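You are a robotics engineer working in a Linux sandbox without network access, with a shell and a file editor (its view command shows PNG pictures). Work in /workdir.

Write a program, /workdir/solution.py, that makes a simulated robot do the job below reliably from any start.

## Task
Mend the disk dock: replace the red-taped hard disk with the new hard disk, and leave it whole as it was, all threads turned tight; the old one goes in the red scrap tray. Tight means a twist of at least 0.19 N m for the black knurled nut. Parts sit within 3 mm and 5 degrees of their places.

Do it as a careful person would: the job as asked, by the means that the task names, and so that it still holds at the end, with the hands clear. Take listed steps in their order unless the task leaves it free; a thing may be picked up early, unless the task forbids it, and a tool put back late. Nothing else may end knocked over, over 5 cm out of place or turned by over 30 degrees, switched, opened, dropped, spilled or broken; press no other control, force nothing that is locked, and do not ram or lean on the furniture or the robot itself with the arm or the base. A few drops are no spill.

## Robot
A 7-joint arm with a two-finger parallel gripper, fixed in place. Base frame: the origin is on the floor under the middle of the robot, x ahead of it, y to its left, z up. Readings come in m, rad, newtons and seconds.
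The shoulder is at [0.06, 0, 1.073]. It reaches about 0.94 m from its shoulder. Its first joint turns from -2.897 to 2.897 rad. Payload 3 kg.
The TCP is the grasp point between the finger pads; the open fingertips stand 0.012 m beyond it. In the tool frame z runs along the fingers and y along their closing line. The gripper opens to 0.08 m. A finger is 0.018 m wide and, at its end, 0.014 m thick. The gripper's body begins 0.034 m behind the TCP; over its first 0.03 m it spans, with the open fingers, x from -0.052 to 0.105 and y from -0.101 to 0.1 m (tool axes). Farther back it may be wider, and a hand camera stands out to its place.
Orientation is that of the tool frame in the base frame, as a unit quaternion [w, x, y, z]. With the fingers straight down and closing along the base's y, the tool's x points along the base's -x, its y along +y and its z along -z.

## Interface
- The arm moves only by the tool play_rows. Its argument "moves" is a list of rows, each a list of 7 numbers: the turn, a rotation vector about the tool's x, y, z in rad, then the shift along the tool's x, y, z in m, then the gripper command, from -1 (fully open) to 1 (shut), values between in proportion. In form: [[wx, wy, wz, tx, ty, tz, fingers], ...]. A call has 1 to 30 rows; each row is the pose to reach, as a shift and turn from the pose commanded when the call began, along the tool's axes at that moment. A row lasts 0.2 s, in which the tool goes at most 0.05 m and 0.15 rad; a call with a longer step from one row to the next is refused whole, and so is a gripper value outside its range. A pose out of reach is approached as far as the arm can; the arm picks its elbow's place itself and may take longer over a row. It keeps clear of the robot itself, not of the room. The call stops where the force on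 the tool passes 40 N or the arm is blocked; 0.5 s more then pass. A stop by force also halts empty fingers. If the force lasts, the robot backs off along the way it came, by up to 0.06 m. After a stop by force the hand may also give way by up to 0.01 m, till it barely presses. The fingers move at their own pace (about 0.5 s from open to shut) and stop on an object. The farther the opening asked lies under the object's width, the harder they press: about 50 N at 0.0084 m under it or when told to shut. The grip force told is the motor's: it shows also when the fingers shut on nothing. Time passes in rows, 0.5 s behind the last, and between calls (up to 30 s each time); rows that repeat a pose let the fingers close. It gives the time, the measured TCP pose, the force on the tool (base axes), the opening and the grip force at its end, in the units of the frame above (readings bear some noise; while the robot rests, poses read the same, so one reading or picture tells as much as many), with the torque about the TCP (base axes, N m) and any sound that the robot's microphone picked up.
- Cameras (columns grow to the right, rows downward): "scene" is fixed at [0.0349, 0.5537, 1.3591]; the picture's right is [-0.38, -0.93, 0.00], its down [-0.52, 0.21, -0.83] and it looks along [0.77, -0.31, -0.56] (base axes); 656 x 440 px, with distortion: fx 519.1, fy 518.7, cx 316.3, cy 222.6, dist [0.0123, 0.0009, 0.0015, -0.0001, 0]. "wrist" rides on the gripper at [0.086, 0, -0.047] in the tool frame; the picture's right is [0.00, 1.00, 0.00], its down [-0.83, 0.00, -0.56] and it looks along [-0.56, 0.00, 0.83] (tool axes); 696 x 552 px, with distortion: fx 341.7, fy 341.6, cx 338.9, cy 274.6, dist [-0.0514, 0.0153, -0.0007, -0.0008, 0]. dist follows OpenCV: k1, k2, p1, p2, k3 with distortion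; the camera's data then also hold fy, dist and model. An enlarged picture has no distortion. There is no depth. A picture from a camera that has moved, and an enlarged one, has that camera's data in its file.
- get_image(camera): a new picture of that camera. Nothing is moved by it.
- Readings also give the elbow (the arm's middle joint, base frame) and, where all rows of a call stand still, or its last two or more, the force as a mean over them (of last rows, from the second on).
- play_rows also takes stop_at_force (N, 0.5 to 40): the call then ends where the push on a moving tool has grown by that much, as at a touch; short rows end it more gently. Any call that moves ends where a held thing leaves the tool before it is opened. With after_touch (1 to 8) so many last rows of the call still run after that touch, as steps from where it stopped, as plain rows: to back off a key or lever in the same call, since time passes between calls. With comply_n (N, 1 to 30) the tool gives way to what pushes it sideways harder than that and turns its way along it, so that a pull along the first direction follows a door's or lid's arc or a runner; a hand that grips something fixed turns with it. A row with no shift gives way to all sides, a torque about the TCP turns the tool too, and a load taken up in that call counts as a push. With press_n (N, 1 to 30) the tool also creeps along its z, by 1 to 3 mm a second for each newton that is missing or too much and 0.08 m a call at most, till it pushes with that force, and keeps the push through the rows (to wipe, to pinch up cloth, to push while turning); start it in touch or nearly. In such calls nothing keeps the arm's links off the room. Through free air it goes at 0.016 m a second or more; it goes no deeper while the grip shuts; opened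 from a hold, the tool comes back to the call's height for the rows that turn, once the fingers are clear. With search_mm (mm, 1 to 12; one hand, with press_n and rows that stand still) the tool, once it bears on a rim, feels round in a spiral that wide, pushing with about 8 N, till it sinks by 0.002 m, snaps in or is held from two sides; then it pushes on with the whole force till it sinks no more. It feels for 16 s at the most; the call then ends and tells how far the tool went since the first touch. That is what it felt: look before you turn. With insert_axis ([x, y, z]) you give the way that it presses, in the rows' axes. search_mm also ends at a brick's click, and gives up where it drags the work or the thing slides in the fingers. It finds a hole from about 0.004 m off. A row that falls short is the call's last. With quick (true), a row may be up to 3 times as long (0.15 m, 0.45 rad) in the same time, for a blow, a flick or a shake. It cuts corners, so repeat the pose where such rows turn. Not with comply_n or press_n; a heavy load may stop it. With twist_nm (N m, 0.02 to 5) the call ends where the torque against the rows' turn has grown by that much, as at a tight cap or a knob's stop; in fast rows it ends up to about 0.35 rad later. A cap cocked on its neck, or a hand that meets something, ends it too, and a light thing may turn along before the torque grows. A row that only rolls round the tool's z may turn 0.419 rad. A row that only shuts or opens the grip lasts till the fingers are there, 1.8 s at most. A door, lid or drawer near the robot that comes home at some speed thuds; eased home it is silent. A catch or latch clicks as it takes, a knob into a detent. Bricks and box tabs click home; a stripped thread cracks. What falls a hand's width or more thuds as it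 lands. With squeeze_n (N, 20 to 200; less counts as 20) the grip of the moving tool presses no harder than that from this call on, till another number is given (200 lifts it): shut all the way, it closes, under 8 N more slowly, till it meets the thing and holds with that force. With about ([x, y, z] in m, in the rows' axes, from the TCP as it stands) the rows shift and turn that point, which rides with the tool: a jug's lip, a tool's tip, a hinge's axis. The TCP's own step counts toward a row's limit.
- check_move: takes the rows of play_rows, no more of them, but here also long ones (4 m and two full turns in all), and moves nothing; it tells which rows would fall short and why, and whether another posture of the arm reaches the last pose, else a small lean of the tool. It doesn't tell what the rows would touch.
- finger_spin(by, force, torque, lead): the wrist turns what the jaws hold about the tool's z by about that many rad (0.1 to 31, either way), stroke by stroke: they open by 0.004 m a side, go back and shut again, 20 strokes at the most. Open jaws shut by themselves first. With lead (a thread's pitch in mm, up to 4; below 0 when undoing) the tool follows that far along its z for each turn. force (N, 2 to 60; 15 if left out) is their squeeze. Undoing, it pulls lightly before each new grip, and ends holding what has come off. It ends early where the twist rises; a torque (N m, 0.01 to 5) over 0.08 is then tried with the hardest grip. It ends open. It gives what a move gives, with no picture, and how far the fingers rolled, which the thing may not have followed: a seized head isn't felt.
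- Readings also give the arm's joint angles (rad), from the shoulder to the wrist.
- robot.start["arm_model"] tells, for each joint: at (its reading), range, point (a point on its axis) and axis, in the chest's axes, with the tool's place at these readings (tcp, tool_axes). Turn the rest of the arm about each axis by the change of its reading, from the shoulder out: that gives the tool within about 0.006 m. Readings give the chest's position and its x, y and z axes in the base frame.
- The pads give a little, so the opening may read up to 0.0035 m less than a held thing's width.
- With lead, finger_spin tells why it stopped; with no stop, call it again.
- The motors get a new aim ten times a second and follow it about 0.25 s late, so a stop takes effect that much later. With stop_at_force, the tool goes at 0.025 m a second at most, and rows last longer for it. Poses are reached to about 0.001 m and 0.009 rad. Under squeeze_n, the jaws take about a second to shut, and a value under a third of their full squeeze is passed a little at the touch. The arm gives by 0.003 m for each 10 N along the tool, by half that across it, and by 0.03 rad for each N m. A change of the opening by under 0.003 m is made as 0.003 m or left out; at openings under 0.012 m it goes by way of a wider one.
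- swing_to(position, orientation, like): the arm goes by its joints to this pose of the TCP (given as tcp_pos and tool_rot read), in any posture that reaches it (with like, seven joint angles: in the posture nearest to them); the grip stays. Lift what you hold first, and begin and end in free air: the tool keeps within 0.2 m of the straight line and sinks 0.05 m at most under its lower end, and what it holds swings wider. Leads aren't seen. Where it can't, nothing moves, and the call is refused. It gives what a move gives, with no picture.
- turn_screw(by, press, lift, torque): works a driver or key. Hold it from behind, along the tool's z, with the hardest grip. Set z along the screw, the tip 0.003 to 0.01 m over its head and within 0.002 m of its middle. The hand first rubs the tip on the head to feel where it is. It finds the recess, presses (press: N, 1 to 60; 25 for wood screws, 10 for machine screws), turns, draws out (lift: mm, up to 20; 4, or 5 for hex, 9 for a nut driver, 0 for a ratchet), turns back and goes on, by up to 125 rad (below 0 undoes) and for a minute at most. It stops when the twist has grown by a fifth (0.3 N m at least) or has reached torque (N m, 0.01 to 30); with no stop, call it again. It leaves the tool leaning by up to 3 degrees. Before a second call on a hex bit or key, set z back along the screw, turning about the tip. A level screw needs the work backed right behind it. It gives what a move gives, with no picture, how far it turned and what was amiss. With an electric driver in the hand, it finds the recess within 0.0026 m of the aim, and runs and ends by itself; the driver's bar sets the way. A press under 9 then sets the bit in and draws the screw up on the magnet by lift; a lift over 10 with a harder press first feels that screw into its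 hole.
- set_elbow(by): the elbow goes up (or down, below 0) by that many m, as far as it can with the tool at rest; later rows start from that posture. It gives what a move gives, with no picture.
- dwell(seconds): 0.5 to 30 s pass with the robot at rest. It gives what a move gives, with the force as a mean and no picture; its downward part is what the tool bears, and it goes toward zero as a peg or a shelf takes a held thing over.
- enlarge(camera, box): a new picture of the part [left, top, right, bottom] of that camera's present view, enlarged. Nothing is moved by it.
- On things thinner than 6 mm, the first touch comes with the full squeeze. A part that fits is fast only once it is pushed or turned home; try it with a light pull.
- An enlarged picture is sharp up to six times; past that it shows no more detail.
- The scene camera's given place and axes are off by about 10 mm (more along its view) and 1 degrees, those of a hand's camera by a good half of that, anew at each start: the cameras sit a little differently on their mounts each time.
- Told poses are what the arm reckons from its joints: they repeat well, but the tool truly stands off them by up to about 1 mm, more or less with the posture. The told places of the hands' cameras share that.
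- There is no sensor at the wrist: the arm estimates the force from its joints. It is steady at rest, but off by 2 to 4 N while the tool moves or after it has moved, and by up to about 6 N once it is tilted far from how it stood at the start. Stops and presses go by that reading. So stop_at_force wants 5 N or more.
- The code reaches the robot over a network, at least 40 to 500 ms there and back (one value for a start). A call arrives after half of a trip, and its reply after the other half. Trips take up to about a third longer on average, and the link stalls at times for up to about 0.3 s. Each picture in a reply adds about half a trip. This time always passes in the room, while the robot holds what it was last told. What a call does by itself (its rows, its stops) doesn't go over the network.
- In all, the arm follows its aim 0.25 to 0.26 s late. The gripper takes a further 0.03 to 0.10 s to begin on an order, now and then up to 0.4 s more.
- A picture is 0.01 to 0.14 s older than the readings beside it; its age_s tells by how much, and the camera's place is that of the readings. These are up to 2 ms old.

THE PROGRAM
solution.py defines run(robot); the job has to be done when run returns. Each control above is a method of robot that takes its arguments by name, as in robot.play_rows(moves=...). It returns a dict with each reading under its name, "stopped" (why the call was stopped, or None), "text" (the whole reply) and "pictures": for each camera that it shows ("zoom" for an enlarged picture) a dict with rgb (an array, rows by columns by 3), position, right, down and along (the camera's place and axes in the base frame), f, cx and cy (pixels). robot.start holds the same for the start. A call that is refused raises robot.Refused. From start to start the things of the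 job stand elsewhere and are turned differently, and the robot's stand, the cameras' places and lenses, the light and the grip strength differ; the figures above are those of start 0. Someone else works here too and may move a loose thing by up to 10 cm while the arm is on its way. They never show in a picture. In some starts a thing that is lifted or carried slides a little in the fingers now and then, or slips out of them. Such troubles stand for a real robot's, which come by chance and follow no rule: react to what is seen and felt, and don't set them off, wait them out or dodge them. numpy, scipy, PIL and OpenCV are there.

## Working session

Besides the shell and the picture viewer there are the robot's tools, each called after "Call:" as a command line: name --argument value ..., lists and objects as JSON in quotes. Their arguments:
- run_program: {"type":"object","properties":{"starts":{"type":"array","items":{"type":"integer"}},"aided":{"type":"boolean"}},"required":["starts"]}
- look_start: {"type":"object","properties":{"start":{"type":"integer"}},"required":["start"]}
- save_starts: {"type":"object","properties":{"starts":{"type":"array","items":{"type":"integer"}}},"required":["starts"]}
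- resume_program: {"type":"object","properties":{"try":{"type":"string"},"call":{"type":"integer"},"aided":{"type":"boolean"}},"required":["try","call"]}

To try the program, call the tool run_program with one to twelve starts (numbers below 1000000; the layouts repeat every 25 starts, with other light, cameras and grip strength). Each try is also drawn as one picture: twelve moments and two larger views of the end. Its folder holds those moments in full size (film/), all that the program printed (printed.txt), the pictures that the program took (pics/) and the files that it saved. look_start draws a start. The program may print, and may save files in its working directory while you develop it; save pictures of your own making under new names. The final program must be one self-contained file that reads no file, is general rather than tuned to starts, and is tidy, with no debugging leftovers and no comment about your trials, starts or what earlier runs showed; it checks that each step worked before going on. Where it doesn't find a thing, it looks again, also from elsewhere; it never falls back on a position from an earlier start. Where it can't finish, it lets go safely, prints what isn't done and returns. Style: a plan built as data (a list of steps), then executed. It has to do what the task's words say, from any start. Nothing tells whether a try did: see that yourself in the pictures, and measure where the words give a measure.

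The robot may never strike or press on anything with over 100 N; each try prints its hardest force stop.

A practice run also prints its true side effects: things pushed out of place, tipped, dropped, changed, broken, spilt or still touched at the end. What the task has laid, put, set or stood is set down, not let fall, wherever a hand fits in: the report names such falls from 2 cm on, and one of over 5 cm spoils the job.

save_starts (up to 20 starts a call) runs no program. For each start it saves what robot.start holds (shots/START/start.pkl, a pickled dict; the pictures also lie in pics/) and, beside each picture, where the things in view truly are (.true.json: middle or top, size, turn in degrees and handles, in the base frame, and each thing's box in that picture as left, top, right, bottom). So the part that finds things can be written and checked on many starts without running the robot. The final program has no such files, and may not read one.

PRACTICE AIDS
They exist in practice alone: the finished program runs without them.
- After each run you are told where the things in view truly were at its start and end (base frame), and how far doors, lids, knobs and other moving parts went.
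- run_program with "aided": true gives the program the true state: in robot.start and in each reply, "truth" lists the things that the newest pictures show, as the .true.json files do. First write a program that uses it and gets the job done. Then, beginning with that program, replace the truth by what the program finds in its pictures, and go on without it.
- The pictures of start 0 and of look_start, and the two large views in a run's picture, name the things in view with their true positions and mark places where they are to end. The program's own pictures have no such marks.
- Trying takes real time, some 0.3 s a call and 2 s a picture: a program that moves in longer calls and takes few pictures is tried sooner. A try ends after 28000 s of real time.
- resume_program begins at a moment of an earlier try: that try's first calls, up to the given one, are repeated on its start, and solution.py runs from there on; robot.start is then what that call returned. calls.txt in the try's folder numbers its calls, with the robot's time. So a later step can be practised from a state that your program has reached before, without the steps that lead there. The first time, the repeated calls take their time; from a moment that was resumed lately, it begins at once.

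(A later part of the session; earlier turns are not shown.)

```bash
    # Finding things

    def refit(self, name, views, guess, reaches=WIDE):
        spread = resting(guess) * (1, 1, 1, 1, 1, 1e-5 if name == "nut" else 1)
        return fit(views, self.shape(name), guess, np.maximum(spread, 1e-6), reaches, self.things(name))

    def guesses(self, name, view):
        """Rough poses of a thing, from the patches of its colour."""
        unknown = view.covered(self.things(name))
        if name == "dock" and self.where["bar"] == "dock":
            mask, shape, rests = view.coloured("blue"), bar_at(BAR_SEAT), turned_rests(self.level, count=36)
        elif name == "bar":
            mask, shape, rests = view.coloured("blue"), BAR, turned_rests(self.level + BAR_HALF[2], count=36)
        elif name == "holder":
            mask, shape, rests = view.coloured("pink"), HOLDER, turned_rests(self.level)
            unknown |= ~view.coloured("mat")
        elif name == "tray":
            mask, shape, rests = ndimage.binary_fill_holes(view.coloured("red")), TRAY, turned_rests(self.level)
        else:
            pixels = np.argwhere(np.ones_like(unknown))[:, ::-1]
            on_mat = self.mat.read(self.mat.whole, view.on_level(pixels, self.level)).reshape(unknown.shape)
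            mask, shape = on_mat & ~view.coloured("mat") & ~unknown, self.shape(name)
            unknown |= ~on_mat
            rests = {"dock": turned_rests(self.level, count=36), "nut": [shift(z=self.level + NUT_HALF[2])]}.get(
                name, turned_rests(self.level + DISK_HALF[0], turn(y=np.pi / 2)))
        return [pose for _, pose in candidates(view, mask, unknown, shape, rests)[:6]]

    def spot(self, name, view):
        """Looks for a thing in one view, first where it was; tells whether it is there."""
        known = self.poses.get(name)
        fits = [self.refit(name, [view], known, NARROW)] if known is not None else []
        if not fits or fits[0][1] < GOOD_FIT + 0.15:
            fits += [self.refit(name, [view], guess) for guess in self.guesses(name, view)]
        pose, quality = max(fits, key=lambda pair: pair[1], default=(None, 0.0))
        if quality >= GOOD_FIT:
            self.poses[name] = pose if known is None else facing_like(pose, known)
        return quality >= GOOD_FIT

    def search(self, name):
        """Looks for a thing from several sides."""
        around = self.poses.get(name, self.poses["dock"])[:3, 3]
        for swing, aside in ((0, 0), (0.9, 0), (-0.9, 0), (0, 0.3), (0, -0.3), (2.2, 0)):
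            if self.spot(name, self.overview(apply(turn(z=aside), around), swing, 0.4)):
                return
        raise Trouble(f"the {name} is not to be seen")

    def approach(self, name, hover):
        """Brings the tool to hover(), a pose near the named thing, and follows if the thing was moved."""
        for _ in range(6):
            target = hover()
            self.travel(drawn_in(target))
            view = self.look()
            if not self.spot(name, view):
                self.search(name)
            elif apart(hover(), target)[0] < 0.005 and apart(hover(), target)[1] < 0.05:
                return view
        raise Trouble(f"the {name} cannot be measured")

    def line_up(self, name, goal, tip=(0, 0, 0)):
        """Corrects the tool's pose to goal() by sight, till the point tip of the tool's frame is right."""
        for attempt in range(6):
            before = self.poses[name]
            if not self.spot(name, self.look()) or apart(before, self.poses[name])[0] > 0.004:
                raise Trouble(f"the {name} is no longer where it was")
            miss = np.linalg.norm((apply(goal(), tip) - apply(self.arm.tool, tip))[:2])
            if miss < 0.0003 + 0.0001 * attempt and apart(goal(), self.arm.tool)[1] < 0.005 + 0.002 * attempt:
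                return
            self.arm.move(goal())

    def measure_hold(self, view):
        """Finds how the held part lies in the fingers: it may have slid or turned between the pads."""
        across = np.abs(self.in_hand[1, :3]) > 0.7
        spread = np.concatenate([np.where(across, 0.0003, 0.005), np.where(across, 0.1, 0.004)])
        if self.held == "nut":
            spread[5] = 1e-6
        slides = [(0, 0, 0)] + sorted(((x, z, tip) for x in (0, -0.005, 0.005) for z in (0, 0.004, 0.008, -0.004)
                                       for tip in (0, -0.1, 0.1, -0.2, 0.2)),
                                      key=lambda slide: np.abs(slide) @ (1, 1, 0.04))
        best, best_quality = None, 0.0
        for index, (x, z, tip) in enumerate(slides):
            guess = self.arm.tool @ shift(x, 0, z) @ turn(y=tip) @ self.in_hand
            pose, quality = fit([view], PARTS[self.held], guess, spread, WIDE if index else NARROW, self.things())
            if quality > best_quality + 0.05:
                best, best_quality = pose, quality
            if best_quality > 0.7 - 0.01 * index:
                break
        if best_quality >= 0.3:
            self.in_hand = inverse(self.arm.tool) @ best

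    # Taking and leaving

    def best_grip(self, part, grips):
        """Of these tool poses in the part's frame, the one that turns the wrist least."""
        return min(grips, key=lambda grip: abs(posture(self.pose(part) @ grip)[1]))

    def lower(self, target, force=8, slack=0.002):
        """Goes on to a target nearby, gently; tells whether it got there. A first touch may be the arm's own."""
        return self.arm.feel(target, force) < slack or self.arm.feel(target, force) < slack

    def reach_for(self, part, grip, opening, clear):
        """Brings the open fingers round a part, from the height clear over it; grip() is their pose on it."""
        host = self.where[part] if self.where[part] in ("dock", "holder") else part
        self.rise()
        self.arm.open(opening)
        self.approach(host, lambda: self.aloft(raised(self.pose(part) @ grip(), clear)))
        chosen = grip()
        self.travel(raised(self.pose(part) @ chosen, clear))
        self.line_up(host, lambda: raised(self.pose(part) @ chosen, clear))
        if not self.lower(self.pose(part) @ chosen):
            raise Trouble(f"something is in the fingers' way to the {part}")

    def hold(self, part, pose, width):
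        """Notes that the fingers have shut on a part at this pose."""
        if abs(self.arm.gap - width) > 0.004:
            raise Trouble(f"the fingers have missed the {part}")
        self.held, self.where[part], self.in_hand = part, "hand", inverse(self.arm.tool) @ pose
        self.in_hand[1, 3] = 0.0
        self.arm.held_width = self.arm.gap
        self.poses.pop(part, None)

    def take(self, part, grip, width, clear):
        self.reach_for(part, grip, min(width + 0.016, FULLY_OPEN), clear)
        self.arm.shut()
        self.hold(part, self.pose(part), width)

    def let_go(self, where, widen=0.012):
        part, pose = self.held, self.pose(self.held)
        self.held, self.where[part] = None, where
        if where == "mat":
            self.poses[part] = upright(*pose[:2, 3], self.level + PARTS[part][0].half[2], yaw_of(pose))
        self.arm.open(min(self.arm.gap + widen, FULLY_OPEN))

    def map_mat(self):
        """Looks over the mat, brings the places of the things up to date, and maps the free room."""
        dock = self.poses["dock"][:3, 3]
        views = [self.overview(apply(turn(z=-0.12 * swing), dock), swing, 0.42) for swing in (0.9, -0.9)]
        for name in dict.fromkeys(["dock", "tray", "holder", *self.poses]):
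            if not any(self.spot(name, view) for view in views):
                self.search(name)
        self.mat = MatMap(views, self.things(), self.poses["dock"][:3, 3])

    def free_place(self, part, grip, width, keep=()):
        """The pose on bare mat with most room for a part and for the hand that sets it down."""
        mat, half = self.mat, PARTS[part][0].half
        tall = [Thing(self.shape(name), self.poses[name]) for name in ("dock", "holder")]
        from_tall = np.minimum(mat.distance_to(tall), mat.distance_from(mat.strange))
        from_any = np.minimum(from_tall, mat.distance_to(self.things() + list(keep)))
        from_edge = np.minimum(from_any, mat.distance_from(~mat.bare))
        needs = [(from_edge, skin(PARTS[part][:1], 0.03)), (from_tall, apply(grip, skin(HAND[:4], 0.03))),
                 (from_any, apply(grip, skin(fingers(width + 0.016), 0.03)))]
        places = mat.square(np.arange(len(mat.points)))[::2, ::2][from_edge[::2, ::2] > half[1]]
        places = mat.points[places] + (0, 0, half[2])
        way = np.linalg.norm(places - self.poses["dock"][:3, 3], axis=1)
        options = []
        for yaw in np.linspace(0, 2 * np.pi, 36, endpoint=False):
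            rooms = [mat.read(room, places[:, None, :2] + np.unique(apply(turn(z=yaw), points)[:, :2], axis=0)).min(1)
                     for room, points in needs]
            least = np.minimum.reduce(rooms)
            merit = np.minimum(least, 0.035) + 0.2 * np.minimum(rooms[0], 0.06) - 0.02 * way
            for index in np.argsort(-merit)[:int((least > 0.005).sum())]:
                pose = upright(*places[index], yaw)
                stretch, roll = posture(pose @ grip)
                if stretch < STRETCH - 0.03 and abs(roll) < ROLL_PLAY - 0.4:
                    options.append((merit[index] - 0.002 * abs(roll - 0.4), pose))
                    break
        if not options:
            raise Trouble(f"there is no room on the mat for the {part}")
        return max(options, key=lambda pair: pair[0])[1]

    def set_down(self, place):
        """Sets the held part down on the mat and makes sure that it lies there."""
        part = self.held
        self.travel(raised(place @ inverse(self.in_hand), 0.03))
        self.look()
        self.arm.move(raised(place @ inverse(self.in_hand), 0.012))
        if not self.lower(raised(place @ inverse(self.in_hand), -0.001), 6, 0.005):
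            raise Trouble(f"something is under the {part}")
        self.let_go("mat")
        self.arm.move(raised(self.arm.tool, 0.08))
        if not self.spot(part, self.look()):
            self.search(part)


E
cat > dev/p6_steps.py <<'E'
# ---------------------------------------------------------------------------------------------
# The steps
# ---------------------------------------------------------------------------------------------

NUT_WIDTH, THREAD_PITCH_MM, TIGHT_NM = 0.024, 1.0, 0.32


def dock_in(bench, view):
    """The dock's pose as one view has it while the camera is not yet calibrated, or None."""
    fits = [fit([view], WHOLE_DOCK, guess, FREE) for guess in bench.guesses("dock", view)[:3]]
    pose, quality = max(fits, key=lambda pair: pair[1], default=(None, 0.0))
    return pose if quality >= GOOD_FIT else None


def find_dock(bench):
    pictures = bench.robot.start["pictures"]
    hints = [guess[:3, 3] for camera in ("scene", "wrist")
             for guess in bench.guesses("dock", View(pictures[camera]))[:1]]
    ahead = bearing(bench.arm.tool[:3, 3])
    sweep = [apply(turn(z=ahead + aside), (0.72, 0, 0)) for aside in (0, 0.6, 1.2, 0.3, -0.6, -1.2)]
    for point in hints + sweep:
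        pose = dock_in(bench, bench.overview(point))
        if pose is not None:
            return pose
    raise Trouble("the dock is not to be seen")


def survey_dock(bench):
    """Finds the dock, calibrates the camera on it, and reads the taped disk's slot and the way the disks face."""
    dock = find_dock(bench)
    middle = apply(dock, (0, 0, 0.1))
    views, poses = [], []
    for roll, lean, distance, aside in CALIBRATION_VIEWS:
        view = bench.look_at(middle, bearing(middle) + np.pi - ROLL_MIDDLE - roll, distance, lean, aside)
        pose = dock_in(bench, view)
        if pose is not None:
            views.append(view)
            poses.append(facing_like(pose, dock))
    if len(views) < len(CALIBRATION_VIEWS) - 1:
        raise Trouble("the dock cannot be measured")
    mount, dock, _ = fit_mount(views, WHOLE_DOCK, poses)
    checks = [fit([view], WHOLE_DOCK, dock, resting(dock), NARROW) for view in views]
    if any(quality < GOOD_FIT or apart(pose, dock)[0] > 0.001 for pose, quality in checks):
        raise Trouble("the views of the dock disagree")
    bench.arm.mount, bench.level = mount, dock[2, 3]
    whole = [Thing(WHOLE_DOCK, dock)]
    side = board_side(views, [dock @ shift(x, 0, DISK_SEAT) for x in SLOTS], whole)
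    dock = dock if side > 0 else dock @ turn(z=np.pi)
    redness = {}
    for x in SLOTS:
        top = apply(dock, grid([x - 0.003, x + 0.003], np.linspace(-0.03, 0.03, 13), [DISK_SEAT + DISK_HALF[2]]))
        redness[x] = np.concatenate([view.read(view.coloured("red"), top[view.sees(top, whole, 0)])
                                     for view in views]).mean()
    taped = [x for x in SLOTS if redness[x] > 0.4]
    if side == 0 or len(taped) != 1:
        raise Trouble("the disks in the dock cannot be told apart")
    bench.poses["dock"], bench.slot = dock, taped[0]


def nut_grip(bench, pose):
    """The grip on the nut at this pose that looks at the dock's long side, or else straight ahead."""
    grips = [turn(z=yaw) @ NUT_GRIP for yaw in (-np.pi / 2, np.pi / 2)]
    return min(grips, key=lambda grip: abs(posture(pose @ grip)[1] + ROLL_MIDDLE))


def unscrew_nut(bench):
    arm = bench.arm
    bench.reach_for("nut", lambda: nut_grip(bench, bench.pose("nut")), 0.04, 0.025)
    bench.line_up("dock", lambda: bench.pose("nut") @ nut_grip(bench, bench.pose("nut")))
    for _ in range(4):
        stopped = arm.note(bench.robot.finger_spin(by=-31, lead=-THREAD_PITCH_MM, force=25, torque=1.0))
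        if "come off" in stopped:
            arm.shut()
            bench.hold("nut", arm.tool @ shift(z=0.001) @ inverse(NUT_GRIP), NUT_WIDTH)
            return
    raise Trouble("the nut does not come off")


def remove_nut(bench):
    bench.map_mat()
    for_bar = bench.free_place("bar", BAR_GRIPS[0], 2 * BAR_HALF[1])
    place = bench.free_place("nut", NUT_GRIP, NUT_WIDTH,
                             [Thing(BAR, for_bar), Thing(fingers(0.05), for_bar @ BAR_GRIPS[0])])
    if not bench.held:
        unscrew_nut(bench)
    bench.set_down(place)


def remove_bar(bench):
    if not bench.held:
        bench.map_mat()
        bench.take("bar", lambda: bench.best_grip("bar", BAR_GRIPS), 2 * BAR_HALF[1], 0.025)
        if not bench.lower(raised(bench.arm.tool, 0.026), 12):
            raise Trouble("the bar does not come off its pins")
    bench.set_down(bench.free_place("bar", inverse(bench.in_hand), 2 * BAR_HALF[1]))


def laying_arc(bench, side):
    """Tool poses that stand the held disk's far end in the tray and lay it down, turning between the pads."""
    lean, length = 0.85, bench.in_hand[2, 3] + DISK_HALF[2]
    frame = bench.poses["tray"] @ turn(z=side * np.pi / 2) @ shift(0.04 if side % 2 else 0.047, 0, TRAY_FLOOR)
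    slopes = np.linspace(np.pi / 2 - lean, 0.19, 10)
    return [frame @ pointing_down(apply(turn(y=slope), (-length, 0, DISK_HALF[0])), 0, -lean) for slope in slopes]


def laying_side(bench):
    """The side of the tray from which the leaning hand has most room."""
    points, merits = bench.hand_points(FULLY_OPEN, loaded=False), {}
    from_strange = bench.mat.distance_from(bench.mat.strange)
    for side in range(4):
        arc = laying_arc(bench, side)
        poses = [raised(arc[0], 0.12), raised(arc[0], 0.06), arc[0], arc[-1]]
        if all(reachable(pose) for pose in poses):
            swept = np.vstack([apply(pose, points) for pose in poses])
            room = min(clearance(swept, bench.things("tray")), bench.mat.read(from_strange, swept).min() + 0.01)
            if room > 0.005:
                merits[side] = min(room, 0.03) - 0.003 * abs(posture(arc[0])[1])
    if not merits:
        raise Trouble("the hand has no room at the scrap tray")
    return max(merits, key=merits.get)


def scrap_old_disk(bench):
    arm = bench.arm
    if not bench.held:
        bench.take("old disk", lambda: bench.best_grip("old disk", EDGE_GRIPS), 2 * DISK_HALF[1], 0.03)
        if not bench.lower(raised(arm.tool, 0.05), 35):
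            raise Trouble("the old disk does not come out")
    tray = bench.poses["tray"][:3, 3]
    if not bench.spot("tray", bench.look_at(tray, bearing(tray) + np.pi, 0.33, aside=0.14)):
        bench.search("tray")
    side = laying_side(bench)
    arc = laying_arc(bench, side)
    bench.travel(raised(arc[0], 0.04))
    bench.look()
    if not bench.lower(raised(arc[0], 0.004), 8, 0.008):
        raise Trouble("something is in the way over the scrap tray")
    arm.play(arc, squeeze_n=20, stop_at_force=20)
    bench.let_go("tray")
    arm.move(raised(arm.tool @ shift(z=-0.02), 0.02))
    bench.look_at(tray, bearing(tray) + np.pi, 0.25)


def face_grip(bench):
    """The most upright grip on the new disk's faces that the arm reaches both here and in the dock."""
    points = bench.hand_points(0.03)
    for grip in FACE_GRIPS:
        here, there = bench.pose("new disk") @ grip, bench.seat("new disk") @ grip
        if (all(reachable(pose) and posture(pose)[0] < STRETCH - 0.008
                for pose in (here, raised(here, 0.04), there, raised(there, 0.11)))
                and clearance(apply(here, points), bench.things("holder", "new disk")) > 0.004):
            return grip
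    raise Trouble("the new disk is out of reach")


def survey_holder(bench):
    """Looks at both faces of the new disk, to learn which has the green board."""
    for _ in range(3):
        middle = apply(bench.poses["holder"], (0, 0, 0.05))
        near_end = min((yaw_of(bench.poses["holder"]) + quarter for quarter in (-np.pi / 2, np.pi / 2)),
                       key=lambda heading: np.cos(heading - bearing(middle)))
        views = [bench.look_at(middle, near_end + swing, 0.22, 0.2) for swing in (0.7, -0.7)]
        pose, quality = bench.refit("holder", views, bench.poses["holder"])
        side = board_side(views, [raised(pose, HOLDER_SEAT)], bench.things("holder") + [Thing(FULL_HOLDER, pose)])
        if quality >= GOOD_FIT and side:
            bench.poses["holder"] = pose if side > 0 else pose @ turn(z=np.pi)
            return
        bench.search("holder")
    raise Trouble("the new disk's sides cannot be told apart")


def mate(bench, gap, tip, depth):
    """Lines the held part up, by gap over its seat, and lowers it till it is less than depth over it."""
    part = bench.held

    def over_seat(height):
        return raised(bench.seat(part), height) @ inverse(bench.in_hand)

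    bench.approach("dock", lambda: bench.aloft(over_seat(gap)) @ shift(y=0.05 if part == "bar" else 0))
    for _ in range(4):
        bench.travel(over_seat(gap))
        bench.line_up("dock", lambda: over_seat(gap), apply(bench.in_hand, (0, 0, -tip)))
        if bench.lower(over_seat(0), 10, depth):
            return
    raise Trouble(f"the {part} does not go into its place")


def fit_new_disk(bench):
    arm = bench.arm
    if not bench.held:
        survey_holder(bench)
        bench.take("new disk", lambda: face_grip(bench), 2 * DISK_HALF[0], 0.035)
        arm.move(raised(arm.tool, 0.035), 0.01)
    mate(bench, 0.046, DISK_HALF[2], 0.005)
    bench.look()
    arm.feel(raised(arm.tool, -0.02), 30, 0.002)
    bench.look()
    arm.move(raised(arm.tool, 0.005))
    bench.let_go("dock", 0.005)
    bench.rise()
    bench.look()
    bench.disk_home = True


def refit_bar(bench):
    if not bench.held:
        grip = min(BAR_GRIPS, key=lambda grip: max(abs(posture(pose @ grip)[1])
                                                   for pose in (bench.pose("bar"), bench.seat("bar"))))
        bench.take("bar", lambda: grip, 2 * BAR_HALF[1], 0.05)
    mate(bench, 0.025, BAR_HALF[2], 0.002)
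    bench.let_go("dock")
    bench.rise()
    bench.look()


def refit_nut(bench):
    arm = bench.arm
    if not bench.held:
        bench.take("nut", lambda: NUT_GRIP, NUT_WIDTH, 0.03)

    def over_stud(height):
        tool = bench.seat("nut") @ nut_grip(bench, bench.seat("nut"))
        return raised(tool, height + bench.in_hand[2, 3] - NUT_GRIP[2, 3])

    bench.approach("dock", lambda: bench.aloft(over_stud(0.02)))
    bench.travel(over_stud(0.012))
    bench.line_up("dock", lambda: over_stud(0.012))
    arm.feel(over_stud(0.0), 6, 0.001)
    bench.look()
    bench.held, bench.where["nut"], arm.held_width = None, "dock", None
    for _ in range(3):
        if arm.note(bench.robot.finger_spin(by=25, lead=THREAD_PITCH_MM, torque=TIGHT_NM)):
            break
    arm.open(0.04)
    bench.rise()
    bench.look()
    bench.nut_tight = True


Step = namedtuple("Step", "what action done")

PLAN = [
    Step("find the dock and its red-taped disk", survey_dock, lambda bench: bench.slot is not None),
    Step("unscrew the nut and set it aside", remove_nut, lambda bench: bench.where["nut"] == "mat"),
    Step("lift off the bar and set it aside", remove_bar, lambda bench: bench.where["bar"] == "mat"),
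    Step("lay the red-taped disk in the scrap tray", scrap_old_disk, lambda bench: bench.where["old disk"] == "tray"),
    Step("push the new disk home in the free slot", fit_new_disk, lambda bench: bench.disk_home),
    Step("put the bar back on its pins", refit_bar, lambda bench: bench.where["bar"] == "dock"),
    Step("screw the nut on tight", refit_nut, lambda bench: bench.nut_tight),
]


def run(robot):
    bench = Bench(robot)
    for step in PLAN:
        print(step.what)
        step.action(bench)
E
cat > dev/recorder.py <<'E'


# ======== development only ========
import pickle as _pk, time as _time, traceback as _tb, os as _os, glob as _glob
RESUME = None
def _ps(p): return '[%.4f %.4f %.4f] y%.1f t%.1f'%(*p[:3,3],np.degrees(yaw_of(p)),np.degrees(tilt_of(p)))
class _End(BaseException): pass
class _Rec:
    def __init__(s, robot, old=None, upto=10**9):
        s.r=robot; s.Refused=robot.Refused if robot else RuntimeError; s.log=[]; s.lines=[]; s.old=[]; s.n=0; s.seen={}; s.pic=''
        if old:
            s.old=_pk.load(open(old+'/rec.pkl','rb'))[:upto+1]
            own=sorted(_glob.glob(old+'/pics/*.png'),key=lambda f:int(_os.path.basename(f).split('_')[0]))
            allp=[p for e in _pk.load(open(old+'/rec.pkl','rb')) for p in e[2].get('pictures',{}).values() if 'file' not in p]
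            own=own[len(own)-len(allp):]
            for e in s.old:
                for p in e[2].get('pictures',{}).values():
                    if 'file' not in p: p['file']=own.pop(0)
        s.start=s._call('start',{})
    def say(s,*a): s.lines.append(' '.join(str(x) for x in a))
    def _call(s,name,kw):
        if s.n<len(s.old):
            n0,k0,r=s.old[s.n]
            if n0!=name: s.say('DIVERGED',s.n,n0,name); raise _End()
            r=dict(r); r['pictures']={c:dict(p,rgb=cv2.imread(p['file'])[:,:,::-1]) for c,p in r.get('pictures',{}).items()}
        elif s.r is None: raise _End()
        else:
            try: r=s.r.start if name=='start' else getattr(s.r,name)(**kw)
            except s.Refused as e: r={'refused':str(e)}
        s.log.append((name,kw,dict(r,pictures={c:{k:v for k,v in p.items() if k!='rgb'} for c,p in r.get('pictures',{}).items()})))
        k={a:(b if a!='moves' else len(b)) for a,b in kw.items()}
        if 'refused' in r: s.say(s.n,name,k,'REFUSED',r['refused']); s.n+=1; raise s.Refused(r['refused'])
        if 'tcp_pos' in r: s.say(s.n,name[:6],str(k).replace("'",""),'t',r['time_s'],r['tcp_pos'],'F',r['ft_force'],'g',r['finger_gap'],'q7',r['joint angles'][6],('STOP '+r['stopped'][:110]) if r['stopped'] else '',('HEARD '+str(r['heard'])) if 'heard' in r else '',r.get('fingers rolled',''))
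        else: s.say(s.n,name,*[p.get('file','') for p in r.get('pictures',{}).values()])
        if r.get('truth') and name!='play_rows':
            for t in r['truth']:
                key=(t['name'],str(t.get('centre')),t['yaw'],t.get('tilt'))
                if 'centre' in t and key not in s.seen and any(w in t['name'] for w in ('disk','nut','bar','scrap')): s.seen[key]=1; s.say('      TRUE',*key)
        s.n+=1
        return {k:v for k,v in r.items() if k!='truth'}
    def __getattr__(s,name): return lambda **kw: s._call(name,kw)
_run=run
def run(robot, old=None, upto=10**9):
    global print, fit, fit_mount, board_side
    if RESUME and robot: old,upto=RESUME
    rec=_Rec(robot,old,upto); import builtins
    def print(*a): rec.say('##',*a); builtins.print(*a) if robot else None
    if not hasattr(Bench,'_o'): Bench._o=(Bench.spot,Bench.measure_hold,fit,fit_mount,board_side,Bench.__init__)
    o_spot,o_hold,o_fit,o_mount,o_side,o_init=Bench._o; Q=[]
    def fit(*a,**k):
        r=o_fit(*a,**k); Q.append(round(float(r[1]),2)); return r
    def fit_mount(*a):
        r=o_mount(*a); rec.say('   mount',np.round(r[0][:3,3]*1000,1),np.round(rotvec(r[0])*1000,1),_ps(r[1]),round(r[2],2),Q); return r
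    def board_side(*a):
        r=o_side(*a); rec.say('   side',r); return r
    def spot(b,name,view,*a,**k):
        Q.clear(); r=o_spot(b,name,view,*a,**k); rec.view=view; rec.say('   spot',name,r,Q[:8],_ps(b.poses[name]) if r and name in b.poses else ''); return r
    def hold(b,view):
        Q.clear(); r=o_hold(b,view); rec.say('   hold',b.held,len(Q),Q[0],max(Q),np.round(b.in_hand[:3,3]*1000,1),np.round(b.in_hand[:3,2],3)); return r
    def init(b,r): rec.bench=b; o_init(b,r)
    Bench.spot,Bench.measure_hold,Bench.__init__=spot,hold,init
    t0=_time.process_time()
    try: _run(rec)
    except _End: rec.say('END OF RECORD')
    except Exception: print('CRASH',_tb.format_exc()[-700:])
    rec.say('cpu',_time.process_time()-t0)
    if robot:
        _pk.dump(rec.log,open('rec.pkl','wb')); open('log.txt','w').write('\n'.join(rec.lines)+'\n')
    return rec
E
cat > dev/build.sh <<'E'
#!/bin/bash
# build.sh [final | <run folder> <call>]
cd /workdir; cat dev/p[0-9]_*.py > solution.py
if [ "$1" != final ]; then cat dev/recorder.py >> solution.py; fi
if [ -n "$2" ]; then echo "RESUME = ('/workdir/runs/$1', $2)" >> solution.py; fi
python3 -c "import solution"; rm -rf __pycache__
E
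chmod +x dev/build.sh; dev/build.sh; sed -i '/^CAM=/d' dev/tools.py; sed -i 's/inverse(CAM)/inverse(CAMERA)/' dev/tools.py; echo "exec(open('/workdir/dev/recorder.py').read())" >> dev/tools.py
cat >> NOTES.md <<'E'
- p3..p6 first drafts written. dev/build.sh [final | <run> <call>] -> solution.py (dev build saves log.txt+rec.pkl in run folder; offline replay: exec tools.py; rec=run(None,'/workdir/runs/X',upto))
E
cat > /tmp/t7.py <<'E'
exec(open('/workdir/dev/tools.py').read())
import time,types
print(CAMERA)
for s in range(25):
    d=pickle.load(open(f'shots/{s}/start.pkl','rb')); b=Bench(types.SimpleNamespace(start=d))
    c=[t for t in json.load(open(f'shots/{s}/pics/000_scene.true.json'))['things'] if t['name']=='disk dock'][0]['centre']
    t=time.time(); print(s,[[round(float(np.linalg.norm(g[:2,3]-c[:2])),3) for g in b.guesses('dock',View(d['pictures'][cam]))[:1]] for cam in ('scene','wrist')],round(time.time()-t,1),end='; ')
E
python3 /tmp/t7.py
```

```text
[[ 0.     -0.8273 -0.5618  0.086 ]
 [ 1.      0.      0.      0.    ]
 [ 0.     -0.5618  0.8273 -0.047 ]
 [ 0.      0.      0.      1.    ]]
0 [[0.017], [0.015]] 0.3; 1 [[0.038], [0.01]] 0.6; 2 [[0.03], [0.02]] 0.3; 3 [[0.012], [0.002]] 0.5; 4 [[0.037], [0.014]] 0.4; 5 [[0.02], []] 0.2; 6 [[0.019], [0.006]] 0.5; 7 [[0.016], [0.01]] 0.4; 8 [[0.022], [0.701]] 0.4; 9 [[0.016], [0.022]] 0.3; 10 [[0.018], [0.002]] 0.5; 11 [[0.009], [0.005]] 0.4; 12 [[0.005], [0.036]] 0.3; 13 [[0.009], [0.05]] 0.2; 14 [[0.023], []] 0.2; 15 [[0.008], []] 0.3; 16 [[0.043], [0.006]] 0.5; 17 [[0.031], [0.002]] 0.5; 18 [[0.034], [0.009]] 0.4; 19 [[0.008], [0.007]] 0.4; 20 [[0.021], []] 0.2; 21 [[0.007], [0.011]] 0.3; 22 [[0.004], [0.015]] 0.3; 23 [[0.007], [0.01]] 0.4; 24 [[0.01], []] 0.4; 
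```

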